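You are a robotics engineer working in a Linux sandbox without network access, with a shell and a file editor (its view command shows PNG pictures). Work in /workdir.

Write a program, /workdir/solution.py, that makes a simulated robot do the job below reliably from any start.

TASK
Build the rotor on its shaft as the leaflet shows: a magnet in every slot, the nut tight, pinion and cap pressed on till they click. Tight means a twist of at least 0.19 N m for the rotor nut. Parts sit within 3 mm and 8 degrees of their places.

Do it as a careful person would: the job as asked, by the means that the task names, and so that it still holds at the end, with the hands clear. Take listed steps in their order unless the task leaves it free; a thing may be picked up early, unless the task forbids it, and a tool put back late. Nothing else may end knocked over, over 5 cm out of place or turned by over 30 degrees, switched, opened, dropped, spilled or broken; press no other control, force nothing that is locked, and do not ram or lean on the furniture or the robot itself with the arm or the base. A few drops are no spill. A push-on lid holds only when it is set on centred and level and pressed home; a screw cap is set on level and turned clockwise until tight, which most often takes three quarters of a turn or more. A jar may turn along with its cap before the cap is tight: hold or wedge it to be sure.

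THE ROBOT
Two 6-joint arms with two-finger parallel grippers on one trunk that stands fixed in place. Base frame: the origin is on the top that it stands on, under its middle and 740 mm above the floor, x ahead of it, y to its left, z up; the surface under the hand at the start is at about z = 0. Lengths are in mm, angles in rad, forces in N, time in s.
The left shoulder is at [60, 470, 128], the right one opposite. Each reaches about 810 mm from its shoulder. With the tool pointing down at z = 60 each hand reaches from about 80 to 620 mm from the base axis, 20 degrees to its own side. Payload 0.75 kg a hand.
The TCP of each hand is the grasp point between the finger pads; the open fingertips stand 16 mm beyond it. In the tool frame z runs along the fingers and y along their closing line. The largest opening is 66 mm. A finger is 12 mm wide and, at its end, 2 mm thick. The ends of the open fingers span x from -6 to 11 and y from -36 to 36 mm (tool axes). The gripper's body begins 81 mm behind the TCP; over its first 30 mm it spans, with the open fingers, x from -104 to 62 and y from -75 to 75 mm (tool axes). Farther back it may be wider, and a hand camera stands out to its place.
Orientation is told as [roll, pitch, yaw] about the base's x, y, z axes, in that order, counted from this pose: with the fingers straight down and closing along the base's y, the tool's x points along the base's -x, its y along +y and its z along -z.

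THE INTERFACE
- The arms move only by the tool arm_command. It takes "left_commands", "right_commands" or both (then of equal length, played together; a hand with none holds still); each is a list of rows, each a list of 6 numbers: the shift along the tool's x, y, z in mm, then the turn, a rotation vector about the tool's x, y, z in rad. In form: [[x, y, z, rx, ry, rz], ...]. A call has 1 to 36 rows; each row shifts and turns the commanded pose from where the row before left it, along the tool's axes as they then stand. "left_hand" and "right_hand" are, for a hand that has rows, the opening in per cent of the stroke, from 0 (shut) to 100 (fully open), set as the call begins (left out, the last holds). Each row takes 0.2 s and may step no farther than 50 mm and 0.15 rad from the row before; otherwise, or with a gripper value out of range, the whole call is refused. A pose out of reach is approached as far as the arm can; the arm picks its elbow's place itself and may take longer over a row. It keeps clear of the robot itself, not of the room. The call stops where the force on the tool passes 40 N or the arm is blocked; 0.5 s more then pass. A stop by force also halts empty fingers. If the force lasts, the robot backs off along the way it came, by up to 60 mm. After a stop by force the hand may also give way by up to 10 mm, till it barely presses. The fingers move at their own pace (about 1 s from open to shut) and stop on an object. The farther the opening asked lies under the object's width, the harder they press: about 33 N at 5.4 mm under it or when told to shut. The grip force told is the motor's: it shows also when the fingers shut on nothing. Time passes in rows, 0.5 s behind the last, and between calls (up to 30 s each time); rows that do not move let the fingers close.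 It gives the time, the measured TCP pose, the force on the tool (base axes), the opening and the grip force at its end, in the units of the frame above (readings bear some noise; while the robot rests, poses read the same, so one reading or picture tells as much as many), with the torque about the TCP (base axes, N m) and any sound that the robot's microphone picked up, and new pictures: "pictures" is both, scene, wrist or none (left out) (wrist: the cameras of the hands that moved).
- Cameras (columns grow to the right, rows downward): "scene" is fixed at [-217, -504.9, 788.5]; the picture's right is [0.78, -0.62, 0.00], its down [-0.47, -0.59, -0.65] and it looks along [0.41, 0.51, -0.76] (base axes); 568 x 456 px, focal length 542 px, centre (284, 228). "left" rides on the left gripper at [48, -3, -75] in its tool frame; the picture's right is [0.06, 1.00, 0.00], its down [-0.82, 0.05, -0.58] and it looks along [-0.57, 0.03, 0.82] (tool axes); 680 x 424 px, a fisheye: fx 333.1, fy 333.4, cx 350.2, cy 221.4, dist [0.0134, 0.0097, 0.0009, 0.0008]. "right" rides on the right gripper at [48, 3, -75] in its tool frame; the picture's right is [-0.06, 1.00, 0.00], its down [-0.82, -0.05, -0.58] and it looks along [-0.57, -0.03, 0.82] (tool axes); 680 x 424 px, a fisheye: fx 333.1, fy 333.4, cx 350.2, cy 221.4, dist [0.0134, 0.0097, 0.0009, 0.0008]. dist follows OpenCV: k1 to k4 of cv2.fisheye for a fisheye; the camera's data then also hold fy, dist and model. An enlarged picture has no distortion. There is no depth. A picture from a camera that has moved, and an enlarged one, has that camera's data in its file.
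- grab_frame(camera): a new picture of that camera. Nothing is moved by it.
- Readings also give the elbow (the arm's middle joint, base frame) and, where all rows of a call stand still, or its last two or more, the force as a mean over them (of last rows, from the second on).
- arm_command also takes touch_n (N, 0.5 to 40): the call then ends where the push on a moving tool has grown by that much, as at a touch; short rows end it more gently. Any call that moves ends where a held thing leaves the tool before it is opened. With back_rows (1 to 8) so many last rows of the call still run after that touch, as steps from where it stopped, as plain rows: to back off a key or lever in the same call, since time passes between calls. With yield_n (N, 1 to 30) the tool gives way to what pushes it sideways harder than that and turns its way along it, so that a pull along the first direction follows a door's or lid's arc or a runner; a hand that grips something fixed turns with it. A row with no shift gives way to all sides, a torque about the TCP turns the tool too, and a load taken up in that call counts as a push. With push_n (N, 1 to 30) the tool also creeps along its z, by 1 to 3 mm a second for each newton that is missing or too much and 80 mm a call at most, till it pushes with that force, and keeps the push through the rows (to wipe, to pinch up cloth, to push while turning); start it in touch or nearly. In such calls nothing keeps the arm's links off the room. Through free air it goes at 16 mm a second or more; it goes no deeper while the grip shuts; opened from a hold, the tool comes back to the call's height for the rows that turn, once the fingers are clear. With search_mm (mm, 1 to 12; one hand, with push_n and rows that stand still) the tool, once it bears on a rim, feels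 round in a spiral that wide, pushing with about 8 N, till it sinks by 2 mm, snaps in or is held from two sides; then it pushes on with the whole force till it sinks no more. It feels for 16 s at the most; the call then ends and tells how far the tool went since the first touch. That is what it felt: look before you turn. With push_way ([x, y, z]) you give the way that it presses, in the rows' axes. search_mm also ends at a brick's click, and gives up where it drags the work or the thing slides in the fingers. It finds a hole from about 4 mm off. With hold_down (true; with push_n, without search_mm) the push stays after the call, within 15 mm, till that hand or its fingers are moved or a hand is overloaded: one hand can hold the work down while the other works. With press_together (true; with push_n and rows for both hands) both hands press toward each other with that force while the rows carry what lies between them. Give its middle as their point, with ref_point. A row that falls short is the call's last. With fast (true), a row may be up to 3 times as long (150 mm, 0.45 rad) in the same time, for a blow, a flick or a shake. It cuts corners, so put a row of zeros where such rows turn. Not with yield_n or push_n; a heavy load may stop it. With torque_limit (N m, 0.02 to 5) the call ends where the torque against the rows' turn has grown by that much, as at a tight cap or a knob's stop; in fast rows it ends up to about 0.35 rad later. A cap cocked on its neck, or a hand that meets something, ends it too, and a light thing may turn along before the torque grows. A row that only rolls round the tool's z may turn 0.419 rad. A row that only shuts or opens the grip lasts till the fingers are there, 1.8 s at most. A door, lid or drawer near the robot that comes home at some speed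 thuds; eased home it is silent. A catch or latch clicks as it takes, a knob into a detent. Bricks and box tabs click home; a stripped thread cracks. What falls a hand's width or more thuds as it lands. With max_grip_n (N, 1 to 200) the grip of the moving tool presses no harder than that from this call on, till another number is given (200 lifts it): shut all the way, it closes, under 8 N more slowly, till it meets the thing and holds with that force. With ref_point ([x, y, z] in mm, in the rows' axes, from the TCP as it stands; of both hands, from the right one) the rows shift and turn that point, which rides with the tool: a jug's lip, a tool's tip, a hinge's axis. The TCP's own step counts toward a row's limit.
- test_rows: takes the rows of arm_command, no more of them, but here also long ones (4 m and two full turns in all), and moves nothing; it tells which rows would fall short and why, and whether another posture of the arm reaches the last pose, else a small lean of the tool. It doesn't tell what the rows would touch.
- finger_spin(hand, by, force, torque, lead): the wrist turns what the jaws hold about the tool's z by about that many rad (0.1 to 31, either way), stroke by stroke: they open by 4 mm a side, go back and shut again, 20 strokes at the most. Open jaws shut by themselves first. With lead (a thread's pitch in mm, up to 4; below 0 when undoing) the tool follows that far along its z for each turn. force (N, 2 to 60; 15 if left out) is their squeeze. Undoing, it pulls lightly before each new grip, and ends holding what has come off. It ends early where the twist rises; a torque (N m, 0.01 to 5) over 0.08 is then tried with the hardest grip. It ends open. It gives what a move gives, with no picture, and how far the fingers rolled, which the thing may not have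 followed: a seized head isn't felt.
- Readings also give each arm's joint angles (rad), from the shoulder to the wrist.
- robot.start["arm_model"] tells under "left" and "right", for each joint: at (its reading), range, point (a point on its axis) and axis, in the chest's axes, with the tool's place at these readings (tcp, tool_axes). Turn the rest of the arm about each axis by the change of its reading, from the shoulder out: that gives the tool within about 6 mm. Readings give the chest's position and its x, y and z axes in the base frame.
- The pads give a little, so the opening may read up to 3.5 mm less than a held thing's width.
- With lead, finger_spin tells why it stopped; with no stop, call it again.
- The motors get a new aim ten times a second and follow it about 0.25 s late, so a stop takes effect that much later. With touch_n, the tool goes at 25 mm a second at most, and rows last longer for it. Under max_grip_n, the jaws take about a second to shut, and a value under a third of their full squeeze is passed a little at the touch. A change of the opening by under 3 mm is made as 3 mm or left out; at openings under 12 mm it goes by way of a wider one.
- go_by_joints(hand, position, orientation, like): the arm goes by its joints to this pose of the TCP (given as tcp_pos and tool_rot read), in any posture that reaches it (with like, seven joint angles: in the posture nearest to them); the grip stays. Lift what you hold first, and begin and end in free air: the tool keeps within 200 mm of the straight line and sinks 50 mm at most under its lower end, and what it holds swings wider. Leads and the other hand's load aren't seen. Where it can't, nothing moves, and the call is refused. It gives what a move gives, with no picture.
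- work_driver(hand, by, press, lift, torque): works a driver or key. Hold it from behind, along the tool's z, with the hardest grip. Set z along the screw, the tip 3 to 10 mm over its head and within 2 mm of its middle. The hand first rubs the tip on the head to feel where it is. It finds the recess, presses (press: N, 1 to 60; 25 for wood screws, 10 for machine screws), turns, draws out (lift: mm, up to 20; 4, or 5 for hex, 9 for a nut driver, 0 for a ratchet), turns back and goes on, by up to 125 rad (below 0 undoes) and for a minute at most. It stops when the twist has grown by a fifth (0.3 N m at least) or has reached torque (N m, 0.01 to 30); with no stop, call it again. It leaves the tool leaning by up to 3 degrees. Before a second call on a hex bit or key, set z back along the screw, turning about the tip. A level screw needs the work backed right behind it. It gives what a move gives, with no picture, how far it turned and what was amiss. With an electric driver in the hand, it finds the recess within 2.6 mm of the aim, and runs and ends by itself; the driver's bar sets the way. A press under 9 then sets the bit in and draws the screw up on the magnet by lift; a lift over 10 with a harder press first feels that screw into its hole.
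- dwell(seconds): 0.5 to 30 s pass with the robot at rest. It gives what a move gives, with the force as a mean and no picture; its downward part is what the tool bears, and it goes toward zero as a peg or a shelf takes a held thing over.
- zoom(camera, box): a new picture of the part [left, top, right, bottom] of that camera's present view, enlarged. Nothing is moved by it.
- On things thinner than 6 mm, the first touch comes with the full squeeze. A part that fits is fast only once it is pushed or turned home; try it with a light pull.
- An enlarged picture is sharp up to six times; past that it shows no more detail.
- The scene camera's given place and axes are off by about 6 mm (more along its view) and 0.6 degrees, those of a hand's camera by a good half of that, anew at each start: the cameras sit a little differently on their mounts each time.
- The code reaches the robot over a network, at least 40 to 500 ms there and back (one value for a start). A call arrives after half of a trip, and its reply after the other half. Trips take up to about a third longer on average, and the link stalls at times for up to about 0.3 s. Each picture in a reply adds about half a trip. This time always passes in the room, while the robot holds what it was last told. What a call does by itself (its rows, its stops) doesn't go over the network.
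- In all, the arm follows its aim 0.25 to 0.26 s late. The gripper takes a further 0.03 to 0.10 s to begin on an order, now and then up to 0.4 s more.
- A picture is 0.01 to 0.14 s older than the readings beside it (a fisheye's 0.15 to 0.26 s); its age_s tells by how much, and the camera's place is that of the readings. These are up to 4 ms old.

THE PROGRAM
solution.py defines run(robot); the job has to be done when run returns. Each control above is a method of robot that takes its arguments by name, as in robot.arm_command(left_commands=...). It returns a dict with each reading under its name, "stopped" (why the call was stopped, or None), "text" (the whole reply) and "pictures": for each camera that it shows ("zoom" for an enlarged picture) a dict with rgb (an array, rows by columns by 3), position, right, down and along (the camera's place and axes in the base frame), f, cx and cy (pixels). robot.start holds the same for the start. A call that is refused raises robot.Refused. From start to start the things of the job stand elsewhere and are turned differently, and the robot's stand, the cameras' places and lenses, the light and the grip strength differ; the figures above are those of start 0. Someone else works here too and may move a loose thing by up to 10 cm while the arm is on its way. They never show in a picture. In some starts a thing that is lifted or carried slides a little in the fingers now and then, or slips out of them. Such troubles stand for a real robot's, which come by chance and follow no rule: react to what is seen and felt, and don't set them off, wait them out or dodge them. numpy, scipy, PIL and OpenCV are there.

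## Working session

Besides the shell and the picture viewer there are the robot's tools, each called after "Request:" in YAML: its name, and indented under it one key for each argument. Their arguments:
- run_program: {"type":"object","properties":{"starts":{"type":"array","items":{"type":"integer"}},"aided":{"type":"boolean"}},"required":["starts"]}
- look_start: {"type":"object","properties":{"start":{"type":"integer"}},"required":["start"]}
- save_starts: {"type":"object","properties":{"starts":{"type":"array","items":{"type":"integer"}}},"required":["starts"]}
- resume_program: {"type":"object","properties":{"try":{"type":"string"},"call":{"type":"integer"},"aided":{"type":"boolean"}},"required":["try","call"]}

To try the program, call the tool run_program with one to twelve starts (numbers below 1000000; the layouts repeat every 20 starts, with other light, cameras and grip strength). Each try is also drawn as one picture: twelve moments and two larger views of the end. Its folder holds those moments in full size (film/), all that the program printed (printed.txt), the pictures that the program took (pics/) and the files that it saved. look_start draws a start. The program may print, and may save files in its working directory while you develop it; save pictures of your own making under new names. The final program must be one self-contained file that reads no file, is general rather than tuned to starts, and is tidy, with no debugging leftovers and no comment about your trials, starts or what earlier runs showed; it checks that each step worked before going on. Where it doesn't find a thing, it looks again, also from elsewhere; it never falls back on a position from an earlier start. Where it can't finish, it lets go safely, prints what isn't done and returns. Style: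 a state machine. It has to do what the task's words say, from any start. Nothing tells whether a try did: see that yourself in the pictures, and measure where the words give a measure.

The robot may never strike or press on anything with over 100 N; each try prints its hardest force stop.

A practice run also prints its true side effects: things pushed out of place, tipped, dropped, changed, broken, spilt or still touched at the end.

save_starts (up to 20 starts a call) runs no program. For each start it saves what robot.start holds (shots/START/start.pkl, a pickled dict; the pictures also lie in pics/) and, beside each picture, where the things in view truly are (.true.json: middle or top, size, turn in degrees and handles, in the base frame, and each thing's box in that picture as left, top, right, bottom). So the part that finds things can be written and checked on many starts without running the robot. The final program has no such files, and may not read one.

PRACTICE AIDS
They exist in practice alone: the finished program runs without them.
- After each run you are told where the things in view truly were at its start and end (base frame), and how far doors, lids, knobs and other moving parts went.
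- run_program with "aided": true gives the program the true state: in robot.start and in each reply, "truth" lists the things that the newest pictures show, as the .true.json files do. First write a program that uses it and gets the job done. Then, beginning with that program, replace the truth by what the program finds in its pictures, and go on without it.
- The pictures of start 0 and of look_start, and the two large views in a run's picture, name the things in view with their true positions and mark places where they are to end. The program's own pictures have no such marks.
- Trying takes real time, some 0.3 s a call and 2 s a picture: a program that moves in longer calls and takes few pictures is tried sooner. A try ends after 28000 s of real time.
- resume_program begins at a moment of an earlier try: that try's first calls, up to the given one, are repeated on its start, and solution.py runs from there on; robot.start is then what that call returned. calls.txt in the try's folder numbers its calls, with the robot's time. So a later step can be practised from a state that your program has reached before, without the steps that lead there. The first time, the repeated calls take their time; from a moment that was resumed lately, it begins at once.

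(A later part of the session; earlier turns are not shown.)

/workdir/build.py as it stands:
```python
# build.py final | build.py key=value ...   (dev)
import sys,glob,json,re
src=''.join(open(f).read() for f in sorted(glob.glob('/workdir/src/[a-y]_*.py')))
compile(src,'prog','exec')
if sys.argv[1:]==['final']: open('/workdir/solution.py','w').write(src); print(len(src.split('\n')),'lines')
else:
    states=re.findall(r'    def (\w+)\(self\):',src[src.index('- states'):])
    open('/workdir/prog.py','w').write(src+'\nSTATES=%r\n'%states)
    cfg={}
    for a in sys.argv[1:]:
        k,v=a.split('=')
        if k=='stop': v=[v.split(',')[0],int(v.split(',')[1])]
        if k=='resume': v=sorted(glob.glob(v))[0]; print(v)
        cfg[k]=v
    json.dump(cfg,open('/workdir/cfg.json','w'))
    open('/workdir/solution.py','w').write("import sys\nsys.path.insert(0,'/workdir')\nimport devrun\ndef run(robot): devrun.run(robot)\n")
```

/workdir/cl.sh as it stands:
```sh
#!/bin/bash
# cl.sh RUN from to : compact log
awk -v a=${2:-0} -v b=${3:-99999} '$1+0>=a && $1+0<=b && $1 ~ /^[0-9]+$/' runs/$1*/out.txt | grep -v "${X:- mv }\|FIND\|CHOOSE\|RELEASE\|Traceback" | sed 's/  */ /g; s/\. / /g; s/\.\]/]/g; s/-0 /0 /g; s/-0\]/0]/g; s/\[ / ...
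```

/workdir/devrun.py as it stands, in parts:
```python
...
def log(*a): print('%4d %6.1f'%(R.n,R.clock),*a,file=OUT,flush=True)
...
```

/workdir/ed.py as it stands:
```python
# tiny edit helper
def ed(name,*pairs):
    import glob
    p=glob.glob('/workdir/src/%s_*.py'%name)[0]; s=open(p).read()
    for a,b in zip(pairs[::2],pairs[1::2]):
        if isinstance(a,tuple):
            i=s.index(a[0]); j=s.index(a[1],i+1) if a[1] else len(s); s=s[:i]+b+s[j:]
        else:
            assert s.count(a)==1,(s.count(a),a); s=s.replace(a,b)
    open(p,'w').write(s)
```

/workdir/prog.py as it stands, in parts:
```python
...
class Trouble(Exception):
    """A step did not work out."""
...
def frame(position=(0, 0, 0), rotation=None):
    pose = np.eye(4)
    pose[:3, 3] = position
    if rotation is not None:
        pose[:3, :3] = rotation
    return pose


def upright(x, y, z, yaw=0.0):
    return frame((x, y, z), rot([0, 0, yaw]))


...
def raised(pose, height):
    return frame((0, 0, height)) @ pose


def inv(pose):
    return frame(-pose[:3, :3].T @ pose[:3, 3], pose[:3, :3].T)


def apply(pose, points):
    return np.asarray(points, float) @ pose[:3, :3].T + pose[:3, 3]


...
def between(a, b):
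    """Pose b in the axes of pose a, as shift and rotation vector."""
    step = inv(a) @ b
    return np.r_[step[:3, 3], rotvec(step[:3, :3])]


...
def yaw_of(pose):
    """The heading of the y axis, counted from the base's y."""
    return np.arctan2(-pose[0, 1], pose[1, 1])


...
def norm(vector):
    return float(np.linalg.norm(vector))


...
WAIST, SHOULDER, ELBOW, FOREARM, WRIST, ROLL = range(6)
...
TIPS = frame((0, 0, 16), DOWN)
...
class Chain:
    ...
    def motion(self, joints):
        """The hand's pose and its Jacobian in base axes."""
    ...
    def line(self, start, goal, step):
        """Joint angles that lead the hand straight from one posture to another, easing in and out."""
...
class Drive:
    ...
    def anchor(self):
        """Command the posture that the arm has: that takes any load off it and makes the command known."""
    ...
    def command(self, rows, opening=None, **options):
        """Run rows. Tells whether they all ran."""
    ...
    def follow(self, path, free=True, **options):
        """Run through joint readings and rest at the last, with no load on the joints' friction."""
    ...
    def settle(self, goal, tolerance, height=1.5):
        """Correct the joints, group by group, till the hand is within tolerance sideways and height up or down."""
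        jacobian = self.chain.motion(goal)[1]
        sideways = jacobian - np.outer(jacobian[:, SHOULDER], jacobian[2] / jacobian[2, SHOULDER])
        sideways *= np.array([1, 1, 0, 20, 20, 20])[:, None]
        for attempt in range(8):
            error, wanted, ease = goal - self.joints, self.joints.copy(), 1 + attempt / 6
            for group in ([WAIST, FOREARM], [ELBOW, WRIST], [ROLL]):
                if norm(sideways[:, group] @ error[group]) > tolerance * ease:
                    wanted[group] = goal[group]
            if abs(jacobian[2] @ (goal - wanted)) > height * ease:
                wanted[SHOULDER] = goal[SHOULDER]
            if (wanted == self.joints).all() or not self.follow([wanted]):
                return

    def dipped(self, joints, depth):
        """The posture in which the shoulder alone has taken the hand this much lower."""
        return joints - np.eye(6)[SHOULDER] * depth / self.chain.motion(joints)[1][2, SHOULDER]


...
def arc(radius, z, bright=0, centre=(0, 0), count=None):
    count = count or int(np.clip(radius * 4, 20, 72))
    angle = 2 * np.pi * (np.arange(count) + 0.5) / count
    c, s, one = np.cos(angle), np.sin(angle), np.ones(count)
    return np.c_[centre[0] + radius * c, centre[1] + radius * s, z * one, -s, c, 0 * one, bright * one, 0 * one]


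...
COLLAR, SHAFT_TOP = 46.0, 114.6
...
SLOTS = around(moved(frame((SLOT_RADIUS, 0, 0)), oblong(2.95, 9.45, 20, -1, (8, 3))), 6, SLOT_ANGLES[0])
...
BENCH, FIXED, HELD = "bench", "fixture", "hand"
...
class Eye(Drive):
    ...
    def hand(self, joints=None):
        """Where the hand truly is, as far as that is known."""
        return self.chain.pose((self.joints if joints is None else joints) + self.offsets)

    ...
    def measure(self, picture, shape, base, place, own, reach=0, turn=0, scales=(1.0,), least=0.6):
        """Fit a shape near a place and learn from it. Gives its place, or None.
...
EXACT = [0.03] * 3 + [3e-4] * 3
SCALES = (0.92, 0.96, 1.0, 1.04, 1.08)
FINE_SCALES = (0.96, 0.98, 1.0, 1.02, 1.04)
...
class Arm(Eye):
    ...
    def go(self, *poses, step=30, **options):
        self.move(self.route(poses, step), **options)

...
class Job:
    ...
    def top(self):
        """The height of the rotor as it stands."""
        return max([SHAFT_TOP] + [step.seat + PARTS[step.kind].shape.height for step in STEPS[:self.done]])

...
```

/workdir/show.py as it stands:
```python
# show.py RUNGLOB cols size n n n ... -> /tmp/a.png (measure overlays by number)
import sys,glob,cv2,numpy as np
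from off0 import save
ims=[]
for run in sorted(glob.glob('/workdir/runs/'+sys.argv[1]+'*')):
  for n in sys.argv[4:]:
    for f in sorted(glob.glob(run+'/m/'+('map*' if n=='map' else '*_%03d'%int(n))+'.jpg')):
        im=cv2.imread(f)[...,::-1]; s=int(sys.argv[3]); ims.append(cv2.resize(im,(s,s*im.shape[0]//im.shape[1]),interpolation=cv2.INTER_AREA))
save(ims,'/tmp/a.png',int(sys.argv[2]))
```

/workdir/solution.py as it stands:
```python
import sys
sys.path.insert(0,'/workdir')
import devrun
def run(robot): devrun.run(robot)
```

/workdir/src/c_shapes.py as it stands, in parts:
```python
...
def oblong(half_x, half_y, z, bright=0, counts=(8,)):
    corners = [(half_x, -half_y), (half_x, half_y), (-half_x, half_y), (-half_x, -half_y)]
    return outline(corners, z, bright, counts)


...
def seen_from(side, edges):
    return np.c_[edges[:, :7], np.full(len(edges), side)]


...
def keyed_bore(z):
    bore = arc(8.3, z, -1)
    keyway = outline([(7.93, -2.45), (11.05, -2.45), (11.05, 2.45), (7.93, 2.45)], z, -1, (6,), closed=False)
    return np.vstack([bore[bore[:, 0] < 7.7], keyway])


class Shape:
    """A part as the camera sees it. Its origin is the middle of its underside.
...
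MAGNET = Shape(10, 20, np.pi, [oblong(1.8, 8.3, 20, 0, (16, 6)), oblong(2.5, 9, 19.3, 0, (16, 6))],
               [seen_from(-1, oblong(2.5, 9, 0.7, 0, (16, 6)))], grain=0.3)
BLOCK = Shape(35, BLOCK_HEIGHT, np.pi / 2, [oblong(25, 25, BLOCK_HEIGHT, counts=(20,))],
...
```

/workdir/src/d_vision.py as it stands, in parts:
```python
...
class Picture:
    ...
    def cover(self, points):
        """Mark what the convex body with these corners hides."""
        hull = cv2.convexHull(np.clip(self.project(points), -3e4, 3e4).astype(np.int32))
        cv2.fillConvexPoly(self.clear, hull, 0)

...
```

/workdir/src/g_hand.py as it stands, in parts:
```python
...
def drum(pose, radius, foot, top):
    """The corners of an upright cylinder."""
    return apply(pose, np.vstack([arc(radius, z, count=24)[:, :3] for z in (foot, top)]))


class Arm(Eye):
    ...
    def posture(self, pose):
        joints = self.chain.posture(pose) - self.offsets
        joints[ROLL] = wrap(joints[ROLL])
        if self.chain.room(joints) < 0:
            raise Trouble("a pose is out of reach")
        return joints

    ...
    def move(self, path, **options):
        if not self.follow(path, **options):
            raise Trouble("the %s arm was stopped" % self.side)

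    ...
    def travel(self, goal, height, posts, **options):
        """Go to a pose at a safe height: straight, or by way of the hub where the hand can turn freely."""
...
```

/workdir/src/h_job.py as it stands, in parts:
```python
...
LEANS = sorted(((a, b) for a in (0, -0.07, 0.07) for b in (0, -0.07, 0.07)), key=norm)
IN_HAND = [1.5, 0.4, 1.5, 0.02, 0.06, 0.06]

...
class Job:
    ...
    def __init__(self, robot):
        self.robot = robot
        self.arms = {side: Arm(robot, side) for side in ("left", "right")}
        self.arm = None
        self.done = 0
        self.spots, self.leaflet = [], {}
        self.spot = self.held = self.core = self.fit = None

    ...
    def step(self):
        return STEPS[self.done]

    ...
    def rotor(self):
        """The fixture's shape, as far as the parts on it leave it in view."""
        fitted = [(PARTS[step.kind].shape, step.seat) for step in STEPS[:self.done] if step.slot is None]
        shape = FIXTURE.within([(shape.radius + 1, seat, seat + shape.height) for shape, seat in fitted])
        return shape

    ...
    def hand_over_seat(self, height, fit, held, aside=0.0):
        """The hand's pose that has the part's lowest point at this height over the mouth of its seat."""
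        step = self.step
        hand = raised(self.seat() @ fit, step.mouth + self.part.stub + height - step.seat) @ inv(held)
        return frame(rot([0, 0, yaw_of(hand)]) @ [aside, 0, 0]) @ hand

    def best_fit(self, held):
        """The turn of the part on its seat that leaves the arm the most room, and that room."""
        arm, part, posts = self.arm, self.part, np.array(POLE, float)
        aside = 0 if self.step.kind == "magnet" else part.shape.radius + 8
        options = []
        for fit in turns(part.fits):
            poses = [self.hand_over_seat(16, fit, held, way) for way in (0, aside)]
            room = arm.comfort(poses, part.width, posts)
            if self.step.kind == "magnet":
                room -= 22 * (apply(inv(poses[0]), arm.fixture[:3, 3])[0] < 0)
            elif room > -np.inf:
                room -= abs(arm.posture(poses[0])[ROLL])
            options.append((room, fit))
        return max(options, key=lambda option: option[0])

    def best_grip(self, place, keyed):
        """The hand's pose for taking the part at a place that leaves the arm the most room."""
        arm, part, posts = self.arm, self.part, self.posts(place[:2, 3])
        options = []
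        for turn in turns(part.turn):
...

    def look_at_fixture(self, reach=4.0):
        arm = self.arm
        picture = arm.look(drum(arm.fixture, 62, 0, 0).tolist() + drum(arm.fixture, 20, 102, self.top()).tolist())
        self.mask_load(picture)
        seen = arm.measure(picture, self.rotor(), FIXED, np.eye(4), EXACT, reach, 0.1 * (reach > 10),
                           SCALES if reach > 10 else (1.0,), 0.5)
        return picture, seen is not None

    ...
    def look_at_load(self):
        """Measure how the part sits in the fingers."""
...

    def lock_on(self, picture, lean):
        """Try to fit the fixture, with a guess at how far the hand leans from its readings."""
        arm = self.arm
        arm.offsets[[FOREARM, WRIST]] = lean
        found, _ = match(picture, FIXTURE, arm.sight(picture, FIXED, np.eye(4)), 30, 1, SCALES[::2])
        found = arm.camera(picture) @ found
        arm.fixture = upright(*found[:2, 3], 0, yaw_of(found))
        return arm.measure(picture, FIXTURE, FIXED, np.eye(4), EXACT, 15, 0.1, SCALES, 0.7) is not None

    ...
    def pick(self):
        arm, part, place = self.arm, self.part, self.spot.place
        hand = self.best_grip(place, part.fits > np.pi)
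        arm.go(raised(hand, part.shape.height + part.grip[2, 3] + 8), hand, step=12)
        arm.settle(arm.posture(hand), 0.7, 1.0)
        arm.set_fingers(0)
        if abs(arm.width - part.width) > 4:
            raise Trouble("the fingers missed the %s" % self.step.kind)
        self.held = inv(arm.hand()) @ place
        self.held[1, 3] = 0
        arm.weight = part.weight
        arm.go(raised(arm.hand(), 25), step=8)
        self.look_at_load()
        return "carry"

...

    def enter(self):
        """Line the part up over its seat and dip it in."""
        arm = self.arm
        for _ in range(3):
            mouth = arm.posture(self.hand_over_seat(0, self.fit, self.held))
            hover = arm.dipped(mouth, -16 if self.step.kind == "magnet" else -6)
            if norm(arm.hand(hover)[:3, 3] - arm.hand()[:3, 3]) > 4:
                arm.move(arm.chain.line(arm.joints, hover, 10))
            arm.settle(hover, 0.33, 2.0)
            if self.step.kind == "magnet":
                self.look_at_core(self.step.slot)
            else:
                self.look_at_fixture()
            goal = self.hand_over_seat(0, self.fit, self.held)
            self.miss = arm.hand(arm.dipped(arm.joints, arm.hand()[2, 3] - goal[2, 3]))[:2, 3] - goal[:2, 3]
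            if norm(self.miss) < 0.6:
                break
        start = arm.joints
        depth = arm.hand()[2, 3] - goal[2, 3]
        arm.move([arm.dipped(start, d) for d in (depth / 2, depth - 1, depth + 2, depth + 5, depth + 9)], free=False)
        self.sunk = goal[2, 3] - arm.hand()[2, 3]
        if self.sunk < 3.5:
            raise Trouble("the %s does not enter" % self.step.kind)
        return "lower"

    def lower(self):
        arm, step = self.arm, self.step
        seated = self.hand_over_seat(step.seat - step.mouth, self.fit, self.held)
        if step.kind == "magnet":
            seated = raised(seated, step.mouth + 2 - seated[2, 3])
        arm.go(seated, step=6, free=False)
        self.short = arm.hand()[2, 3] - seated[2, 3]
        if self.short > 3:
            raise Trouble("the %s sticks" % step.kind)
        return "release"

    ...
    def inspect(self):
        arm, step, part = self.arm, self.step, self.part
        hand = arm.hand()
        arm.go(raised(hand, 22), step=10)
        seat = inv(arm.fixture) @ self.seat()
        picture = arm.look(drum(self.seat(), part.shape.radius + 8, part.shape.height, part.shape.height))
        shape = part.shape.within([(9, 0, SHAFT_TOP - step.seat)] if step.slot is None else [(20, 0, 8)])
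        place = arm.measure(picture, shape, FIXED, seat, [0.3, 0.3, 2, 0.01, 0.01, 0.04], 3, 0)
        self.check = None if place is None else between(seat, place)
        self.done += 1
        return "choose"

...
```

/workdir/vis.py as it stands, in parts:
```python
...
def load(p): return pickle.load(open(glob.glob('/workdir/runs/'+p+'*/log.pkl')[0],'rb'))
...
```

```bash
cd /workdir && ./cl.sh 018_start21 40; ./cl.sh 018_start22 85 | grep -v 'PICK\|CARRY\|ENTER\|LOWER'; tail -3 runs/018*/out.txt | cut -c1-200
```

```text
 41 90.0 see 010 l fixture r59 q0.96 v1.00 s2 hand[2.1 0.6 -0.1 1.2 -3.6 -0.1] own[0 0 0 0 0 0]
 43 96.7 see 011 l bench r28 q1.00 v1.00 s0 hand[-0.5 1.4 -2.1 0 -1.7 0.1] own[-1.1 0.3 0 0 -0.5 2656.8]
 43 96.7 PICK 0 ring
 52 111.8 see 012 l hand r28 q1.00 v0.88 s1 hand[0 0 0 0 0 0] own[1.1 0 -0.1 1.3 -0.6 9.8]
 52 111.8 CARRY 0 ring
 54 118.7 see 013 l fixture r59 q1.00 v0.63 s0 hand[-0.1 -1.4 -0.4 -1.3 0.8 -0.1] own[0 0 0 0 0 0]
 55 118.7 see 014 l hand r28 q0.86 v0.88 s0 hand[0 0 0 0 0 0] own[0 0 0 0.7 0.5 1.6]
 55 118.7 ENTER 0 ring
 64 132.4 see 015 l fixture r59 q0.96 v0.34 s0 hand[-0.2 0.4 0.1 0.8 0.4 -0.1] own[0 0 0 0 0 0]
 65 134.9 = miss [-0.04 0.2 ]
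 65 134.9 = sunk 10.055
 65 134.9 LOWER 0 ring
 66 138.9 = short -0.174
 67 139.9 INSPECT 0 ring
 69 141.9 see 016 l fixture r28 q0.95 v1.00 s1 hand[-0.2 -0.8 -0.2 -0.6 0.8 -1.1] own[-0.1 0 -0.1 -0.4 0.3 -7.2]
 69 141.9 = check [-0.1 0.02 -0.14 0 0 -0.01]
 72 152.3 see 017 l bench r28 q1.00 v1.00 s0 hand[0.5 -0.3 0.3 -1.2 -2.5 0 ] own[-5.1 0.9 0 0 -0.9 -3011.8]
 74 155.2 see 018 l bench r28 q1.00 v1.00 s0 hand[0.2 0 0 -0.1 -0.9 0.2] own[0.2 0 0 -0.3 -0.3 -0.3]
 74 155.2 PICK 1 core
 78 162.5 see 019 l hand r28 q0.92 v0.89 s1 hand[0 0 0 0 0 0] own[1.4 0 0.4 -0.5 2 -0.3]
 78 162.5 CARRY 1 core
 80 166.5 see 020 l fixture r59 q0.99 v0.63 s1 hand[0.5 -1.9 0.1 -1.4 1.4 0.5] own[0 0 0 0 0 0]
 81 166.5 see 021 l hand r28 q0.87 v0.90 s0 hand[0 0 0 0 0 0] own[0 0 0 -0.3 1.2 -0.2]
 81 166.5 ENTER 1 core
 85 172.3 see 022 l fixture r59 q0.97 v0.50 s0 hand[0.2 0.1 -0.6 -0.4 -1.5 -0.1] own[0 0 0 0 0 0]
 86 174.9 = miss [-0.02 0.01]
 86 174.9 = sunk 8.132
 86 174.9 LOWER 1 core
 87 178.7 = short 0.188
 88 180.1 INSPECT 1 core
 90 182.1 see 023 l fixture r28 q0.99 v1.00 s0 hand[0 0.3 0.1 0.4 0.4 -0.4] own[0 0 -0.1 0.8 1.3 -7.5]
 90 182.1 = check [-0.03 -0.04 -0.08 0 0 -0.01]
 93 194.3 see 024 r bench r10 q1.00 v1.00 s0 hand[0.2 0 0.5 0.1 1.1 0 ] own[-1.7 5 0 0.2 0 -0.4]
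 93 194.3 PICK 2 magnet
 98 201.9 see 025 r hand r10 q0.90 v0.77 s0 hand[0 0 0 0 0 0] own[-0.1 0 0.4 2.1 -16.2 -4.3]
 98 201.9 CARRY 2 magnet
 100 209.5 see 026 r fixture r28 q0.94 v0.26 s0 hand[-0.4 0.8 0.3 0.5 -1.7 2.4] own[0 0 0 0.1 -0.1 -6.1]
 101 209.5 see 027 r hand r10 q0.90 v0.77 s0 hand[0 0 0 0 0 0] own[-0.5 0 0.4 -1.3 14.3 -3.2]
 101 209.5 ENTER 2 magnet
 106 216.1 see 028 r fixture r28 q0.96 v0.29 s0 hand[0 0 0 0.1 0.1 -0.1] own[0 0 0 0.1 0 -0.1]
 107 218.7 = miss [-0.19 -0.14]
 107 218.7 = sunk 8.071
 107 218.7 LOWER 2 magnet
 108 220.2 = short -1.752
 109 221.2 INSPECT 2 magnet
 111 223.2 see 029 r fixture r10 q0.91 v1.00 s1 hand[0.1 -0.3 -0.1 -0.6 0.2 0.9] own[0 -0.1 0.7 2.4 1.6 0.8]
 111 223.2 = check [-0.01 -0.1 0.7 0 0 0 ]
 113 229.6 see 030 r bench r10 q1.00 v1.00 s0 hand[-0.1 0.1 0 0.1 1.3 0.1] own[-0.3 4.8 0 0.1 0 1.3]
 113 229.6 PICK 3 magnet
 118 237.2 see 031 r hand r10 q0.95 v0.77 s0 hand[0 0 0 0 0 0] own[-0.1 0 0.3 0.3 -12.1 -2.5]
 118 237.2 CARRY 3 magnet
 120 244.4 see 032 r fixture r28 q0.93 v0.27 s0 hand[0.5 -0.3 0 -1.4 -1.9 0.9] own[0 0 0 0 0 -7.9]
 121 244.4 see 033 r hand r10 q0.81 v0.77 s1 hand[0 0 0 0 0 0] own[-1.2 0 0.8 -1.3 37 -2.4]
 121 244.4 ENTER 3 magnet
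 124 247.9 see 034 r fixture r28 q0.94 v0.32 s0 hand[0 0.2 0.1 1.2 -0.8 -0.3] own[0 0 0 0.1 0 -1 ]
 125 250.5 TROUBLE the magnet does not enter
 125 250.5 = miss [-0.23 0.39]
 125 250.5 = sunk -1.24
 87 215.4 see 025 r bench r10 q0.99 v1.00 s0 hand[-0.4 -0.1 -0.3 -0.1 1.6 0 ] own[1.6 0.1 0 0.1 0 28.4]
 91 223.2 see 026 r hand r10 q0.95 v0.77 s0 hand[0 0 0 0 0 0] own[0 0 0.3 -0.6 1.1 5 ]
 93 231.7 see 027 r fixture r28 q0.96 v0.25 s0 hand[0.1 0.5 0.7 2.1 -1.7 0.6] own[0 0 0 0 0 -2.7]
 94 231.7 see 028 r hand r10 q0.87 v0.76 s1 hand[0 0 0 0 0 0] own[-1.2 0 0.7 0.3 41.5 0.1]
 98 239.0 see 029 r fixture r28 q0.97 v0.36 s0 hand[0.1 0.2 0 0.9 -0.3 -0.2] own[0 0 0 0 0 -0.5]
 99 242.4 = miss [0.4 0.13]
 99 242.4 = sunk 9.647
 100 244.3 = short -1.934
 101 245.7 INSPECT 2 magnet
 103 248.0 see 030 r fixture r10 q0.76 v1.00 s1 hand[-0.1 0.2 0 0.3 0 -0.1] own[-0.1 0.1 0.5 -1.3 -1.1 -13.8]
 103 248.0 = check [-0.01 0.08 0.45 0 0 -0.01]
 105 255.4 see 031 r bench r10 q1.00 v1.00 s0 hand[-0.5 0 -0.5 -0.2 2.3 -0.1] own[1.3 0.6 0 0.2 0 27.5]
 111 267.2 see 032 r hand r10 q0.93 v0.77 s0 hand[0 0 0 0 0 0] own[0 0 0.1 0.3 -3.5 0 ]
 113 275.1 see 033 r fixture r28 q0.98 v0.26 s0 hand[0.2 -0.3 0.6 -0.8 -1.9 -0.2] own[0 0 0 0 0 -0.5]
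 114 275.1 see 034 r hand r10 q0.91 v0.76 s1 hand[0 0 0 0 0 0] own[-1 0 0.8 1.2 28.3 0.4]
 120 286.1 see 035 r fixture r28 q0.97 v0.37 s0 hand[0.2 0.2 -0.3 0 0.1 0.4] own[0 0 0 -0.1 0 0.6]
 127 298.4 see 036 r fixture r28 q0.96 v0.32 s1 hand[-0.1 -0.1 0.2 0 -0.3 -0.4] own[0 -0.1 0 0.3 0 -0.6]
 133 308.9 see 037 r fixture r28 q0.97 v0.38 s0 hand[0.1 0.1 -0.1 0.3 -0.1 0.1] own[0 0.1 0 -0.2 0 0.2]
 134 312.3 TROUBLE the magnet does not enter
 134 312.3 = miss [-0.59 -0.06]
 134 312.3 = sunk 0.413tail: option used in invalid context -- 3
```

```bash
cd /workdir && python3 show.py 018_start21 4 500 31 33 34 29
```

```text
(no output)
```

View /tmp/a.png

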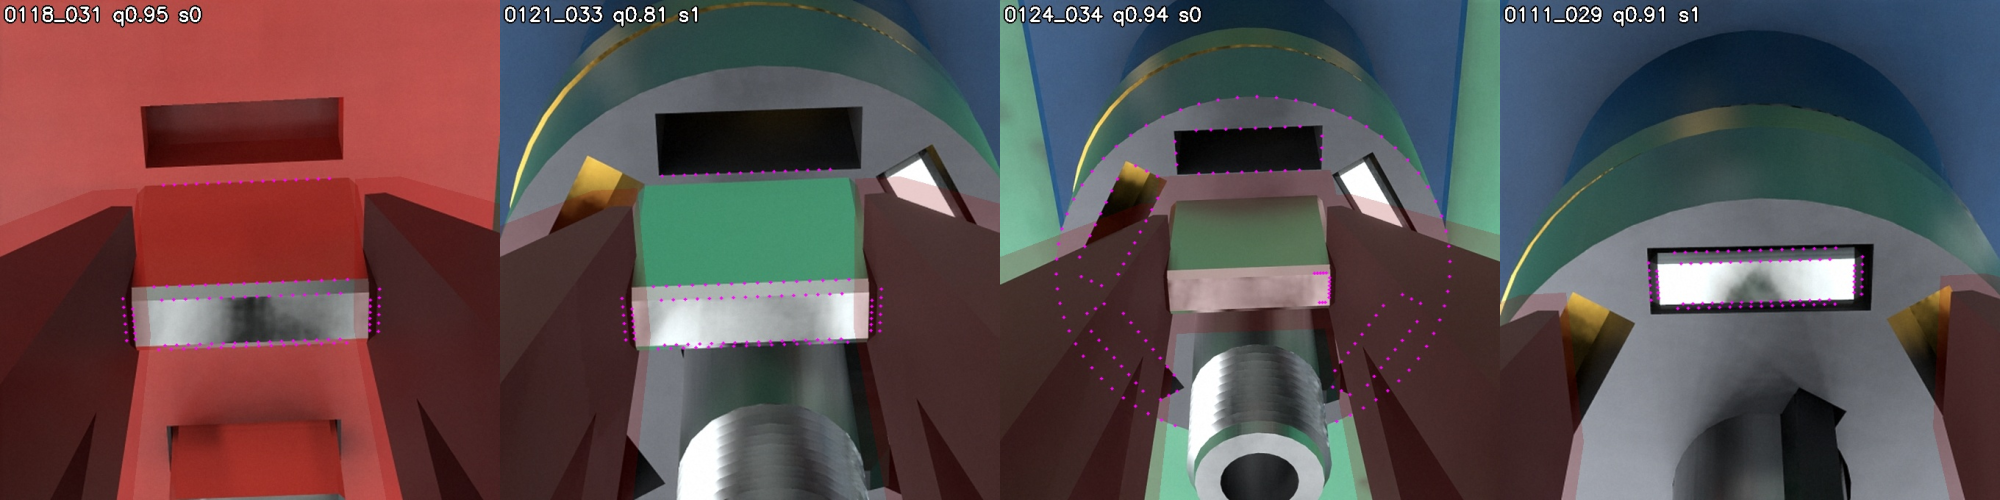

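```bash
cd /workdir && X=zzz ./cl.sh 018_start22 115 134 | grep mv | cut -c1-100; cat > /tmp/t1.py <<'E'
import sys; sys.path.insert(0,'/workdir')
from rec import *
# command-vs-reading statistics
rows=[]
for f in glob.glob('runs/01[5678]*/log.pkl'):
    L=pickle.load(open(f,'rb')); ch={d['side']:d['chain'] for d in map(lambda g:pickle.load(open(g,'rb')),sorted(glob.glob(f[:-7]+'m/*.pkl'))[:8])}
    for n,name,k,r in L:
        if name=='follow' and k['free'] and k['side'] in ch:
            p=k['path']; g=p[-1]; way=np.sign(np.round(g-(p[-2] if len(p)>1 else k['start']),4)); e=k['end']-g
            if np.abs(e).max()<.05: rows.append((len(p),way,e,ch[k['side']].motion(g)[1],g,k['weight'],k['sag'],k['play'],g-k['start']))
one=[r for r in rows if r[0]==1]
print(len(rows),len(one))
for j in range(6):
    for nm,R in(('single',one),('multi',[r for r in rows if r[0]>1])):
        s=''
        for w in(-1,0,1):
            e=np.array([r[2][j] for r in R if r[1][j]==w])*1e3
            if len(e)>2: s+=' | w%d n%d %.1f sd %.1f'%(w,len(e),e.mean(),e.std())
        print(j,nm,s)
print(np.array([r[6] for r in rows]).std(0)*1e3,np.array([r[6] for r in rows]).mean(0)*1e3,np.array([r[7] for r in rows]).mean(0)*1e3)
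E
python3 /tmp/t1.py
```

```text
 115 278.4 mv r 1 way [-1 -1 1 1 -1 0] miss [1 3 -1 -1 2 1] [-0.5 0 -0.9] 
 116 280.4 mv r 1 way [-1 0 0 1 0 0] miss [1 0 -1 -1 1 0] [-0.5 0.2 0.3] 
 117 282.3 mv r 1 way [-1 0 0 1 0 0] miss [2 0 -1 -2 0 1] [-0.6 0.3 0.3] 
 118 284.2 mv r 1 way [-1 0 0 1 0 0] miss [1 -2 2 0 -1 1] [-0.7 -0.2 0.3] 
 119 286.1 mv r 1 way [-1 0 0 1 0 0] miss [1 0 -1 -2 -1 0] [-0.2 0.5 0.1] 
 121 288.8 mv r 1 way [-1 0 0 1 0 0] miss [2 0 -1 -2 1 0] [-0.5 0.3 0.1] 
 122 290.7 mv r 1 way [-1 0 1 1 -1 0] miss [1 -1 5 0 2 -1] [-0.7 -1.5 -1.2] 
 123 292.6 mv r 1 way [0 0 -1 0 -1 0] miss [1 0 -3 -1 -5 1] [0.4 1.7 0.7] 
 124 294.6 mv r 1 way [0 0 1 0 1 0] miss [1 -2 2 -3 -5 1] [0.5 0.4 0.2] 
 125 296.5 mv r 1 way [0 0 -1 0 1 0] miss [0 1 3 0 -6 0] [0.1 0.6 -1.2] 
 126 298.4 mv r 1 way [0 0 -1 0 1 0] miss [0 0 2 0 -1 -1] [0 -0.5 -0.9] 
 128 301.2 mv r 1 way [-1 0 -1 1 1 0] miss [0 0 -4 2 1 -3] [-0.3 0.9 1.2] 
 129 303.1 mv r 1 way [-1 0 1 -1 -1 0] miss [-2 -2 -1 2 0 -3] [1 0 1.3] 
 130 305.1 mv r 1 way [1 0 0 -1 0 0] miss [-1 1 -2 -1 1 -3] [0.6 0 0.1] 
 131 307.0 mv r 1 way [1 0 0 1 0 0] miss [2 0 0 -1 0 2] [-0.9 0.2 0.2] 
 132 308.9 mv r 1 way [-1 0 0 1 0 0] miss [1 -1 3 0 0 0] [-0.5 -0.6 -0.2] 
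 134 312.3 mv r 5 way [0 1 0 0 0 0] miss [0 -16 -2 -2 5 0] [0.6 0.1 8.7] 
324 89
0 single  | w-1 n31 0.7 sd 1.4 | w0 n45 0.0 sd 0.8 | w1 n13 0.3 sd 1.3
0 multi  | w-1 n82 0.5 sd 3.0 | w0 n77 0.2 sd 1.9 | w1 n76 -0.3 sd 2.1
1 single  | w-1 n11 3.2 sd 2.5 | w0 n71 -0.3 sd 0.8 | w1 n7 -0.7 sd 1.9
1 multi  | w-1 n81 1.2 sd 4.1 | w0 n9 -2.6 sd 2.2 | w1 n145 -0.3 sd 3.6
2 single  | w-1 n25 -1.1 sd 3.2 | w0 n21 0.3 sd 1.4 | w1 n43 -0.5 sd 3.1
2 multi  | w-1 n110 -0.3 sd 4.6 | w0 n10 5.2 sd 5.0 | w1 n115 -1.0 sd 3.7
3 single  | w-1 n10 -1.2 sd 2.1 | w0 n45 -0.6 sd 1.2 | w1 n34 -0.6 sd 1.3
3 multi  | w-1 n51 -0.8 sd 2.3 | w0 n102 -1.0 sd 2.0 | w1 n82 0.2 sd 2.1
4 single  | w-1 n40 0.7 sd 4.8 | w0 n20 -0.1 sd 2.1 | w1 n29 -0.1 sd 3.4
4 multi  | w-1 n105 0.2 sd 3.2 | w0 n15 0.7 sd 3.0 | w1 n115 0.8 sd 3.2
5 single  | w0 n89 0.1 sd 1.7
5 multi  | w-1 n84 1.1 sd 3.5 | w0 n47 0.1 sd 4.6 | w1 n104 0.0 sd 2.4
[0.   1.33 1.77 0.   1.81 0.  ] [ 0.    0.86 -1.67  0.    0.9   0.  ] [ 0.    1.37  0.68  0.   -0.07  0.  ]
```

```bash
cd /workdir && python3 - <<'E'
from ed import ed
ed('b',("        for attempt in range(8):","    def dipped"),'''        urge = np.zeros(6)
        for attempt in range(7):
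            error, wanted, ease = goal - self.joints, self.joints.copy(), 1 + attempt / 6
            urge *= urge * error > 0
            for group in ([WAIST, FOREARM], [ELBOW, WRIST], [ROLL]):
                if norm(sideways[:, group] @ error[group]) > tolerance * ease:
                    wanted[group] = goal[group] + urge[group]
            if abs(jacobian[2] @ (goal - wanted)) > height * ease:
                wanted[SHOULDER] = goal[SHOULDER] + urge[SHOULDER]
            before = self.joints
            if (wanted == before).all() or not self.follow([wanted]):
                return
            stuck = (wanted != before) & (np.abs(self.joints - before) < 0.4 * np.abs(error))
            urge += stuck * np.clip(error, -0.0015, 0.0015)

''')
ed('c',"[seen_from(-1, oblong(2.5, 9, 0.7, 0, (16, 6)))], grain=0.3)","[seen_from(-1, oblong(2.5, 9, 0.7, 0, (24, 6)))], grain=0.3)")
ed('h',("    def look_at_fixture","    def lock_on"),'''    def load_corners(self):
        """The corners of a body that holds the part in the fingers, in the hand's axes."""
        shape = self.part.shape
        if self.step.kind == "magnet":
            return apply(self.held, [(x, y, z) for x in (-3.5, 3.5) for y in (-10, 10) for z in (-0.5, 21)])
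        return drum(self.held, shape.radius + 1.5, -1 - self.part.stub, shape.height + 1)

    def look(self, points=()):
        """A picture of these points. The part in the fingers is measured in it, then left out of it."""
        arm, part = self.arm, self.part
        if self.held is None:
            return arm.look(points)
        if abs(arm.width - part.width) > 4:
            raise Trouble("the %s is not in the fingers" % self.step.kind)
        picture = arm.look([*points, *apply(arm.hand(), self.load_corners() * [1.3, 1.3, 1])])
        held = arm.measure(picture, part.shape, HELD, self.held, STEADY, 1.5, least=0.8)
        if held is None:
            held = arm.measure(picture, part.shape, HELD, self.held, SLID, 7, 0.15, FINE_SCALES)
        if held is None:
            raise Trouble("the %s does not show in the fingers" % self.step.kind)
        self.held = held
        picture.cover(apply(inv(arm.mount), self.load_corners()))
        return picture

    def look_at_fixture(self, reach=4.0):
        arm = self.arm
        picture = self.look([*drum(arm.fixture, 60, 0, 0), *drum(arm.fixture, 16, 102, self.top())])
        return arm.measure(picture, self.rotor(), FIXED, np.eye(4), EXACT, reach, 0.1 * (reach > 10),
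                           SCALES if reach > 10 else (1.0,), 0.5) is not None

    def look_at_core(self, filled):
        """Measure the top core, of which so many slots are filled."""
        arm = self.arm
        picture = self.look(drum(arm.fixture @ self.core, 32, 20, 20))
        shape = Shape(28, 20, 0, [arc(28, 20), SLOTS[len(SLOTS) // 6 * filled:]], [keyed_bore(20)],
                      [(9, 0, SHAFT_TOP - self.core[2, 3])])
        core = arm.measure(picture, shape, FIXED, self.core, [0.2, 0.2, 0.1, 0.002, 0.002, 0.02], 4)
        if core is not None:
            self.core = upright(*core[:2, 3], self.core[2, 3], yaw_of(core))
        return core is not None

''',
"IN_HAND = [1.5, 0.4, 1.5, 0.02, 0.06, 0.06]","STEADY, SLID = [0.5, 0.2, 0.3, 0.003, 0.003, 0.02], [2.5, 0.3, 2.5, 0.02, 0.08, 0.06]",
"        self.look_at_load()\n        return \"carry\"","        self.look()\n        return \"carry\"",
("        if self.step.kind == \"magnet\":\n            self.travel(self.hand_over_seat(16","    def enter"),'''        if self.step.kind == "magnet":
            self.travel(self.hand_over_seat(16, self.fit, self.held))
            seen = self.look_at_core(self.step.slot)
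        else:
            self.travel(self.hand_over_seat(14, self.fit, self.held, self.part.shape.radius + 8))
            seen = self.look_at_fixture()
        if not seen:
            raise Trouble("the seat of the %s does not show" % self.step.kind)
        return "enter"

''',"arm.settle(hover, 0.33, 2.0)","arm.settle(hover, 0.35, 2.5)","norm(self.miss) < 0.6","np.abs(self.miss).max() < 0.6")
E
cat > x1.py <<'E'
arm=job.arm
def st(t):
    g=job.hand_over_seat(0,job.fit,job.held); log(t,'rel',between(g,arm.hand())*[1,1,1,1e3,1e3,1e3],R.L[-1][3].get(arm.side+'_wrist_force'))
job.look_at_core(job.step.slot)
for off in ([2,0],[0,2],[-2,-1.5],[-1.8,0]):
    g=job.hand_over_seat(0,job.fit,job.held)@frame((*off,0))
    arm.go(raised(g,5)); arm.settle(arm.dipped(arm.posture(g),-5),0.5,2); st('start %s'%off)
    way=(arm.hand()@inv(TIPS))[:3,:3].T@[0,0,-1]
    arm.command([[0]*6]*3,push_n=8,search_mm=3,push_way=way.round(4).tolist()); st('searched')
    arm.anchor(); st('anchored')
    arm.go(raised(arm.hand(),g[2,3]+16-arm.hand()[2,3]),step=8); job.look_at_core(job.step.slot)
E
python3 build.py 'resume=runs/018_start21/ck/0120*' exec=x1.py 2>&1 | tail -1; ls runs/018_start21/ck | tail -3
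```

```text
IndexError: list index out of range
0113_pick_3.pkl
0118_carry_3.pkl
0121_enter_3.pkl
```

```bash
cd /workdir && python3 build.py 'resume=runs/018_start21/ck/0118*' exec=x1.py && sed -i 's/^job.look_at_core(job.step.slot)$/job.carry()/' x1.py
```

```text
runs/018_start21/ck/0118_carry_3.pkl
```

Request:
resume_program:
  try: "018_start21"
  call: 118

```text
start 21: the program ran to its end; ended at 330 s after 26 calls; force stops 0; side effects: ipm magnet is still touched; picture: runs/019_start21/film.png
truly, at the start (base frame, mm): brass end ring middle [40.0, 95.0, 4.0], turned -160.0 degrees; brass end ring middle [41.0, 322.0, 4.0], turned 154.0 degrees; slotted rotor core middle [153.0, 143.0, 10.0], turned -172.0 degrees; slotted rotor core middle [251.0, 319.0, 10.0], turned -179.0 degrees; rotor magnet middle [63.0, -90.0, 16.0], turned -81.0 degrees; rotor magnet middle [68.0, -126.0, 16.0], turned -81.0 degrees; rotor magnet middle [73.0, -161.0, 16.0], turned -81.0 degrees; rotor magnet middle [79.0, -197.0, 16.0], turned -81.0 degrees; rotor magnet middle [84.0, -233.0, 16.0], turned -81.0 degrees; rotor magnet middle [89.0, -268.0, 16.0], turned -81.0 degrees; rotor magnet middle [128.0, -80.0, 16.0], turned -81.0 degrees; rotor magnet middle [133.0, -116.0, 16.0], turned -81.0 degrees; rotor magnet middle [138.0, -152.0, 16.0], turned -81.0 degrees; rotor magnet middle [144.0, -187.0, 16.0], turned -81.0 degrees; rotor magnet middle [149.0, -223.0, 16.0], turned -81.0 degrees; rotor magnet middle [154.0, -259.0, 16.0], turned -81.0 degrees
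truly, at the end (base frame, mm): brass end ring middle [40.0, 95.0, 4.0], turned -160.0 degrees; brass end ring middle [201.0, 40.0, 50.0], turned -178.0 degrees; slotted rotor core middle [200.0, 40.0, 64.0], turned -178.0 degrees; slotted rotor core middle [251.0, 319.0, 10.0], turned -179.0 degrees; rotor magnet middle [63.0, -90.0, 16.0], turned -81.0 degrees; rotor magnet middle [68.0, -126.0, 16.0], turned -81.0 degrees; rotor magnet middle [73.0, -162.0, 16.0], turned -81.0 degrees; rotor magnet middle [79.0, -197.0, 16.0], turned -81.0 degrees; rotor magnet middle [201.0, 21.0, 103.0], turned -91.0 degrees; rotor magnet middle [183.0, 28.0, 64.0], turned -148.0 degrees; rotor magnet middle [128.0, -80.0, 16.0], turned -81.0 degrees; rotor magnet middle [133.0, -116.0, 16.0], turned -81.0 degrees; rotor magnet middle [139.0, -152.0, 16.0], turned -81.0 degrees; rotor magnet middle [144.0, -187.0, 16.0], turned -81.0 degrees; rotor magnet middle [149.0, -223.0, 16.0], turned -81.0 degrees; rotor magnet middle [155.0, -259.0, 16.0], turned -81.0 degrees
crash Trouble('the magnet does not show in the fingers')
```

```bash
cd /workdir && W=420 ./cl.sh 019; tail -n 3 runs/019*/out.txt | cut -c1-200
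```

```text
 118 0.0 CARRY 3 magnet
 120 244.4 see 001 r hand r10 q0.84 v0.79 s0 hand[0 0 0 0 0 0] own[0 0 0 0 0.1 0.4]
 120 244.4 see 002 r fixture r28 q0.94 v0.30 s0 hand[0.3 -0.3 0 -1.5 -1.4 1.9] own[0 0 0 0.1 -0.1 -6.8]
 123 249.4 start [2, 0] rel [2.1 -0.06 3.11 -3.39 -4.67 3.11] None
 124 267.1 TEXT arm_command None the right tool went since the first touch: [0.4, 3.7, -5.7]
 124 267.1 searched rel [9.79 -1.45 -5.52 -6.03 -58.65 10.43] [-8.6, -24.2, 12.8]
 125 267.9 anchored rel [10.06 -1.37 -5.28 -5.93 -56.61 12.26] [2.3, 8.6, 4.4]
 127 270.1 see 003 r hand r10 q0.19 v0.79 s1 FAIL
 127 270.1 see 004 r hand r10 q0.72 v0.79 s7 hand[0 0 0 0 0 0] own[0.4 0 -0.2 0.3 209.4 -3.6]
 127 270.1 see 005 r fixture r28 q0.97 v0.48 s2 hand[0.1 0.7 0.1 2.7 -0.5 -3.5] own[-0.1 0 0 0.1 0 9.9]
 130 275.7 start [0, 2] rel [1.54 2.33 5.26 -1.83 -2.04 -2.02] None
 131 294.7 TEXT arm_command None the right tool went since the first touch: [-3.0, -2.5, -0.4]
 131 294.7 searched rel [2.26 3.44 -12.91 -30.56 -45.77 -9.19] [5.6, -4.9, 14.5]
 132 295.5 anchored rel [2.28 2.93 -12.42 -32 -47.76 -14.04] [1.3, 3.0, 3.5]
 134 297.9 see 006 r hand r10 q0.70 v0.79 s0 FAIL
 134 297.9 see 007 r hand r10 q0.99 v0.78 s12 hand[0 0 0 0 0 0] own[-5.1 0 6.4 1.2 78.4 -3.2]
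 134 297.9 see 008 r fixture r28 q1.00 v0.49 s4 hand[0.7 -1 -0.2 3.8 -1.4 1.3] own[0 0 0 -0.2 0.5 -28.9]
 140 308.0 start [-2, -1.5] rel [0.36 -1.21 7.83 0.1 -3.64 9.26] None
 141 326.6 TEXT arm_command None the right tool went since the first touch: [0.9, 0.5, -6.5]
 141 326.6 searched rel [2.79 -2.87 -7.38 -3.84 -60.46 5.47] [-1.2, 4.3, 12.5]
 142 327.4 anchored rel [3.08 -2.81 -7.04 -4.74 -60.45 3.51] [-0.3, -3.3, -2.0]
 144 329.6 see 009 r hand r10 q0.32 v0.79 s11 FAIL
 144 329.6 see 010 r hand r10 q0.36 v0.79 s1 FAIL
 144 329.6 TROUBLE the magnet does not show in the fingers
    raise Trouble("the %s does not show in the fingers" % self.step.kind)
prog.Trouble: the magnet does not show in the fingers
```

```bash
cd /workdir && python3 - <<'E'
from ed import ed
ed('h',("    def enter(self):","    def lower"),'''    def enter(self):
        """Line the part up over its seat and dip it in."""
        arm, magnet = self.arm, self.step.kind == "magnet"
        shift = frame((*SHIFTS[self.misses], 0))
        goal = self.hand_over_seat(0, self.fit, self.held) @ shift
        for _ in range(3):
            hover = arm.dipped(arm.posture(goal), -16 if magnet else -6)
            if norm(arm.hand(hover)[:3, 3] - arm.hand()[:3, 3]) > 4:
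                arm.move(arm.chain.line(arm.joints, hover, 10))
            arm.settle(hover, 0.35, 2.5)
            self.look_at_core(self.step.slot) if magnet else self.look_at_fixture()
            goal = self.hand_over_seat(0, self.fit, self.held) @ shift
            gap = arm.hand()[2, 3] - goal[2, 3]
            self.miss = between(goal, arm.hand(arm.dipped(arm.joints, gap)))[:2]
            if np.abs(self.miss).max() < 0.6:
                break
        hover = arm.joints
        arm.move([arm.dipped(hover, depth) for depth in (gap / 2, gap - 1, gap + 2, gap + 5, gap + 9)], free=False)
        self.sunk = goal[2, 3] - arm.hand()[2, 3]
        if self.sunk > 3.5:
            return "lower"
        arm.move([arm.dipped(arm.joints, -gap - 2)], free=False)
        self.misses += 1
        if self.misses == len(SHIFTS):
            raise Trouble("the %s does not enter" % self.step.kind)
        return "carry"

''',
"STEADY, SLID =","SHIFTS = [(0, 0), (0, 0), (0.9, 0), (-0.9, 0), (0, 0.9), (0, -0.9), (1.7, 0), (-1.7, 0)]\nSTEADY, SLID =",
"        self.done = 0\n","        self.done = self.misses = 0\n",
"        self.done += 1\n","        self.done, self.misses = self.done + 1, 0\n",
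'''        if self.step.kind == "magnet":
            self.travel(self.hand_over_seat(16, self.fit, self.held))
            seen = self.look_at_core(self.step.slot)
        else:
            self.travel(self.hand_over_seat(14, self.fit, self.held, self.part.shape.radius + 8))
            seen = self.look_at_fixture()
        if not seen:
            raise Trouble("the seat of the %s does not show" % self.step.kind)
''','''        if self.step.kind == "magnet":
            if not self.misses:
                self.travel(self.hand_over_seat(18, self.fit, self.held))
            seen = self.look_at_core(self.step.slot)
        else:
            self.travel(self.hand_over_seat(14, self.fit, self.held, self.part.shape.radius + 8))
            seen = self.look_at_fixture()
        if not seen:
            raise Trouble("the seat of the %s does not show" % self.step.kind)
''')
E
python3 build.py stop=enter,16 moves=1
cat > sm.py <<'E'
# sm.py RUN : one line per step
import sys,glob,re
for f in sorted(glob.glob('/workdir/runs/'+sys.argv[1]+'*/out.txt')):
    print(f.split('/')[-2]); line=''; cur=None; lo=int(sys.argv[2]) if len(sys.argv)>2 else 0
    for l in open(f):
        w=l.split()
        if len(w)<3 or not w[0].isdigit():
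            if 'Error' in l or 'Trouble:' in l: line+=' !!'+l.strip()[:150]
            continue
        if w[2].isupper() and len(w)>3 and w[3].isdigit():
            if w[3]!=cur:
                if line and int(cur)>=lo: print(line)
                cur=w[3]; line=' %s %s @%s/%ds'%(w[3],w[4][:3] if len(w)>4 else '',w[0],float(w[1]))
            if w[2] not in 'CHOOSE FIND PICK CARRY ENTER LOWER RELEASE INSPECT PREPARE': line+=' %s@%s'%(w[2],w[0])
        elif w[2]=='=':
            v=[float(x) for x in re.findall(r'-?\d+\.?\d*(?:e-?\d+)?',' '.join(w[4:]))]
            if w[3]=='miss': line+=' m(%.1f,%.1f)'%tuple(v)
            elif w[3]=='check': line+=' z%.1f'%v[2] if v else ' NOCHECK'
            elif w[3]=='note': line+=' ['+' '.join(w[4:])+']'
            else: line+=' %s%.0f'%(w[3][:2],v[0])
        elif w[2]=='see' and w[-1]=='FAIL': line+=' F%s:%s%s'%(w[3],w[5][0],w[7][1:])
        elif w[2] in('TROUBLE','TEXT','REFUSED'): line+=' <%s:%s>'%(w[0],' '.join(w[3:])[:70])
    print(line)
E
```

```text
(no output)
```

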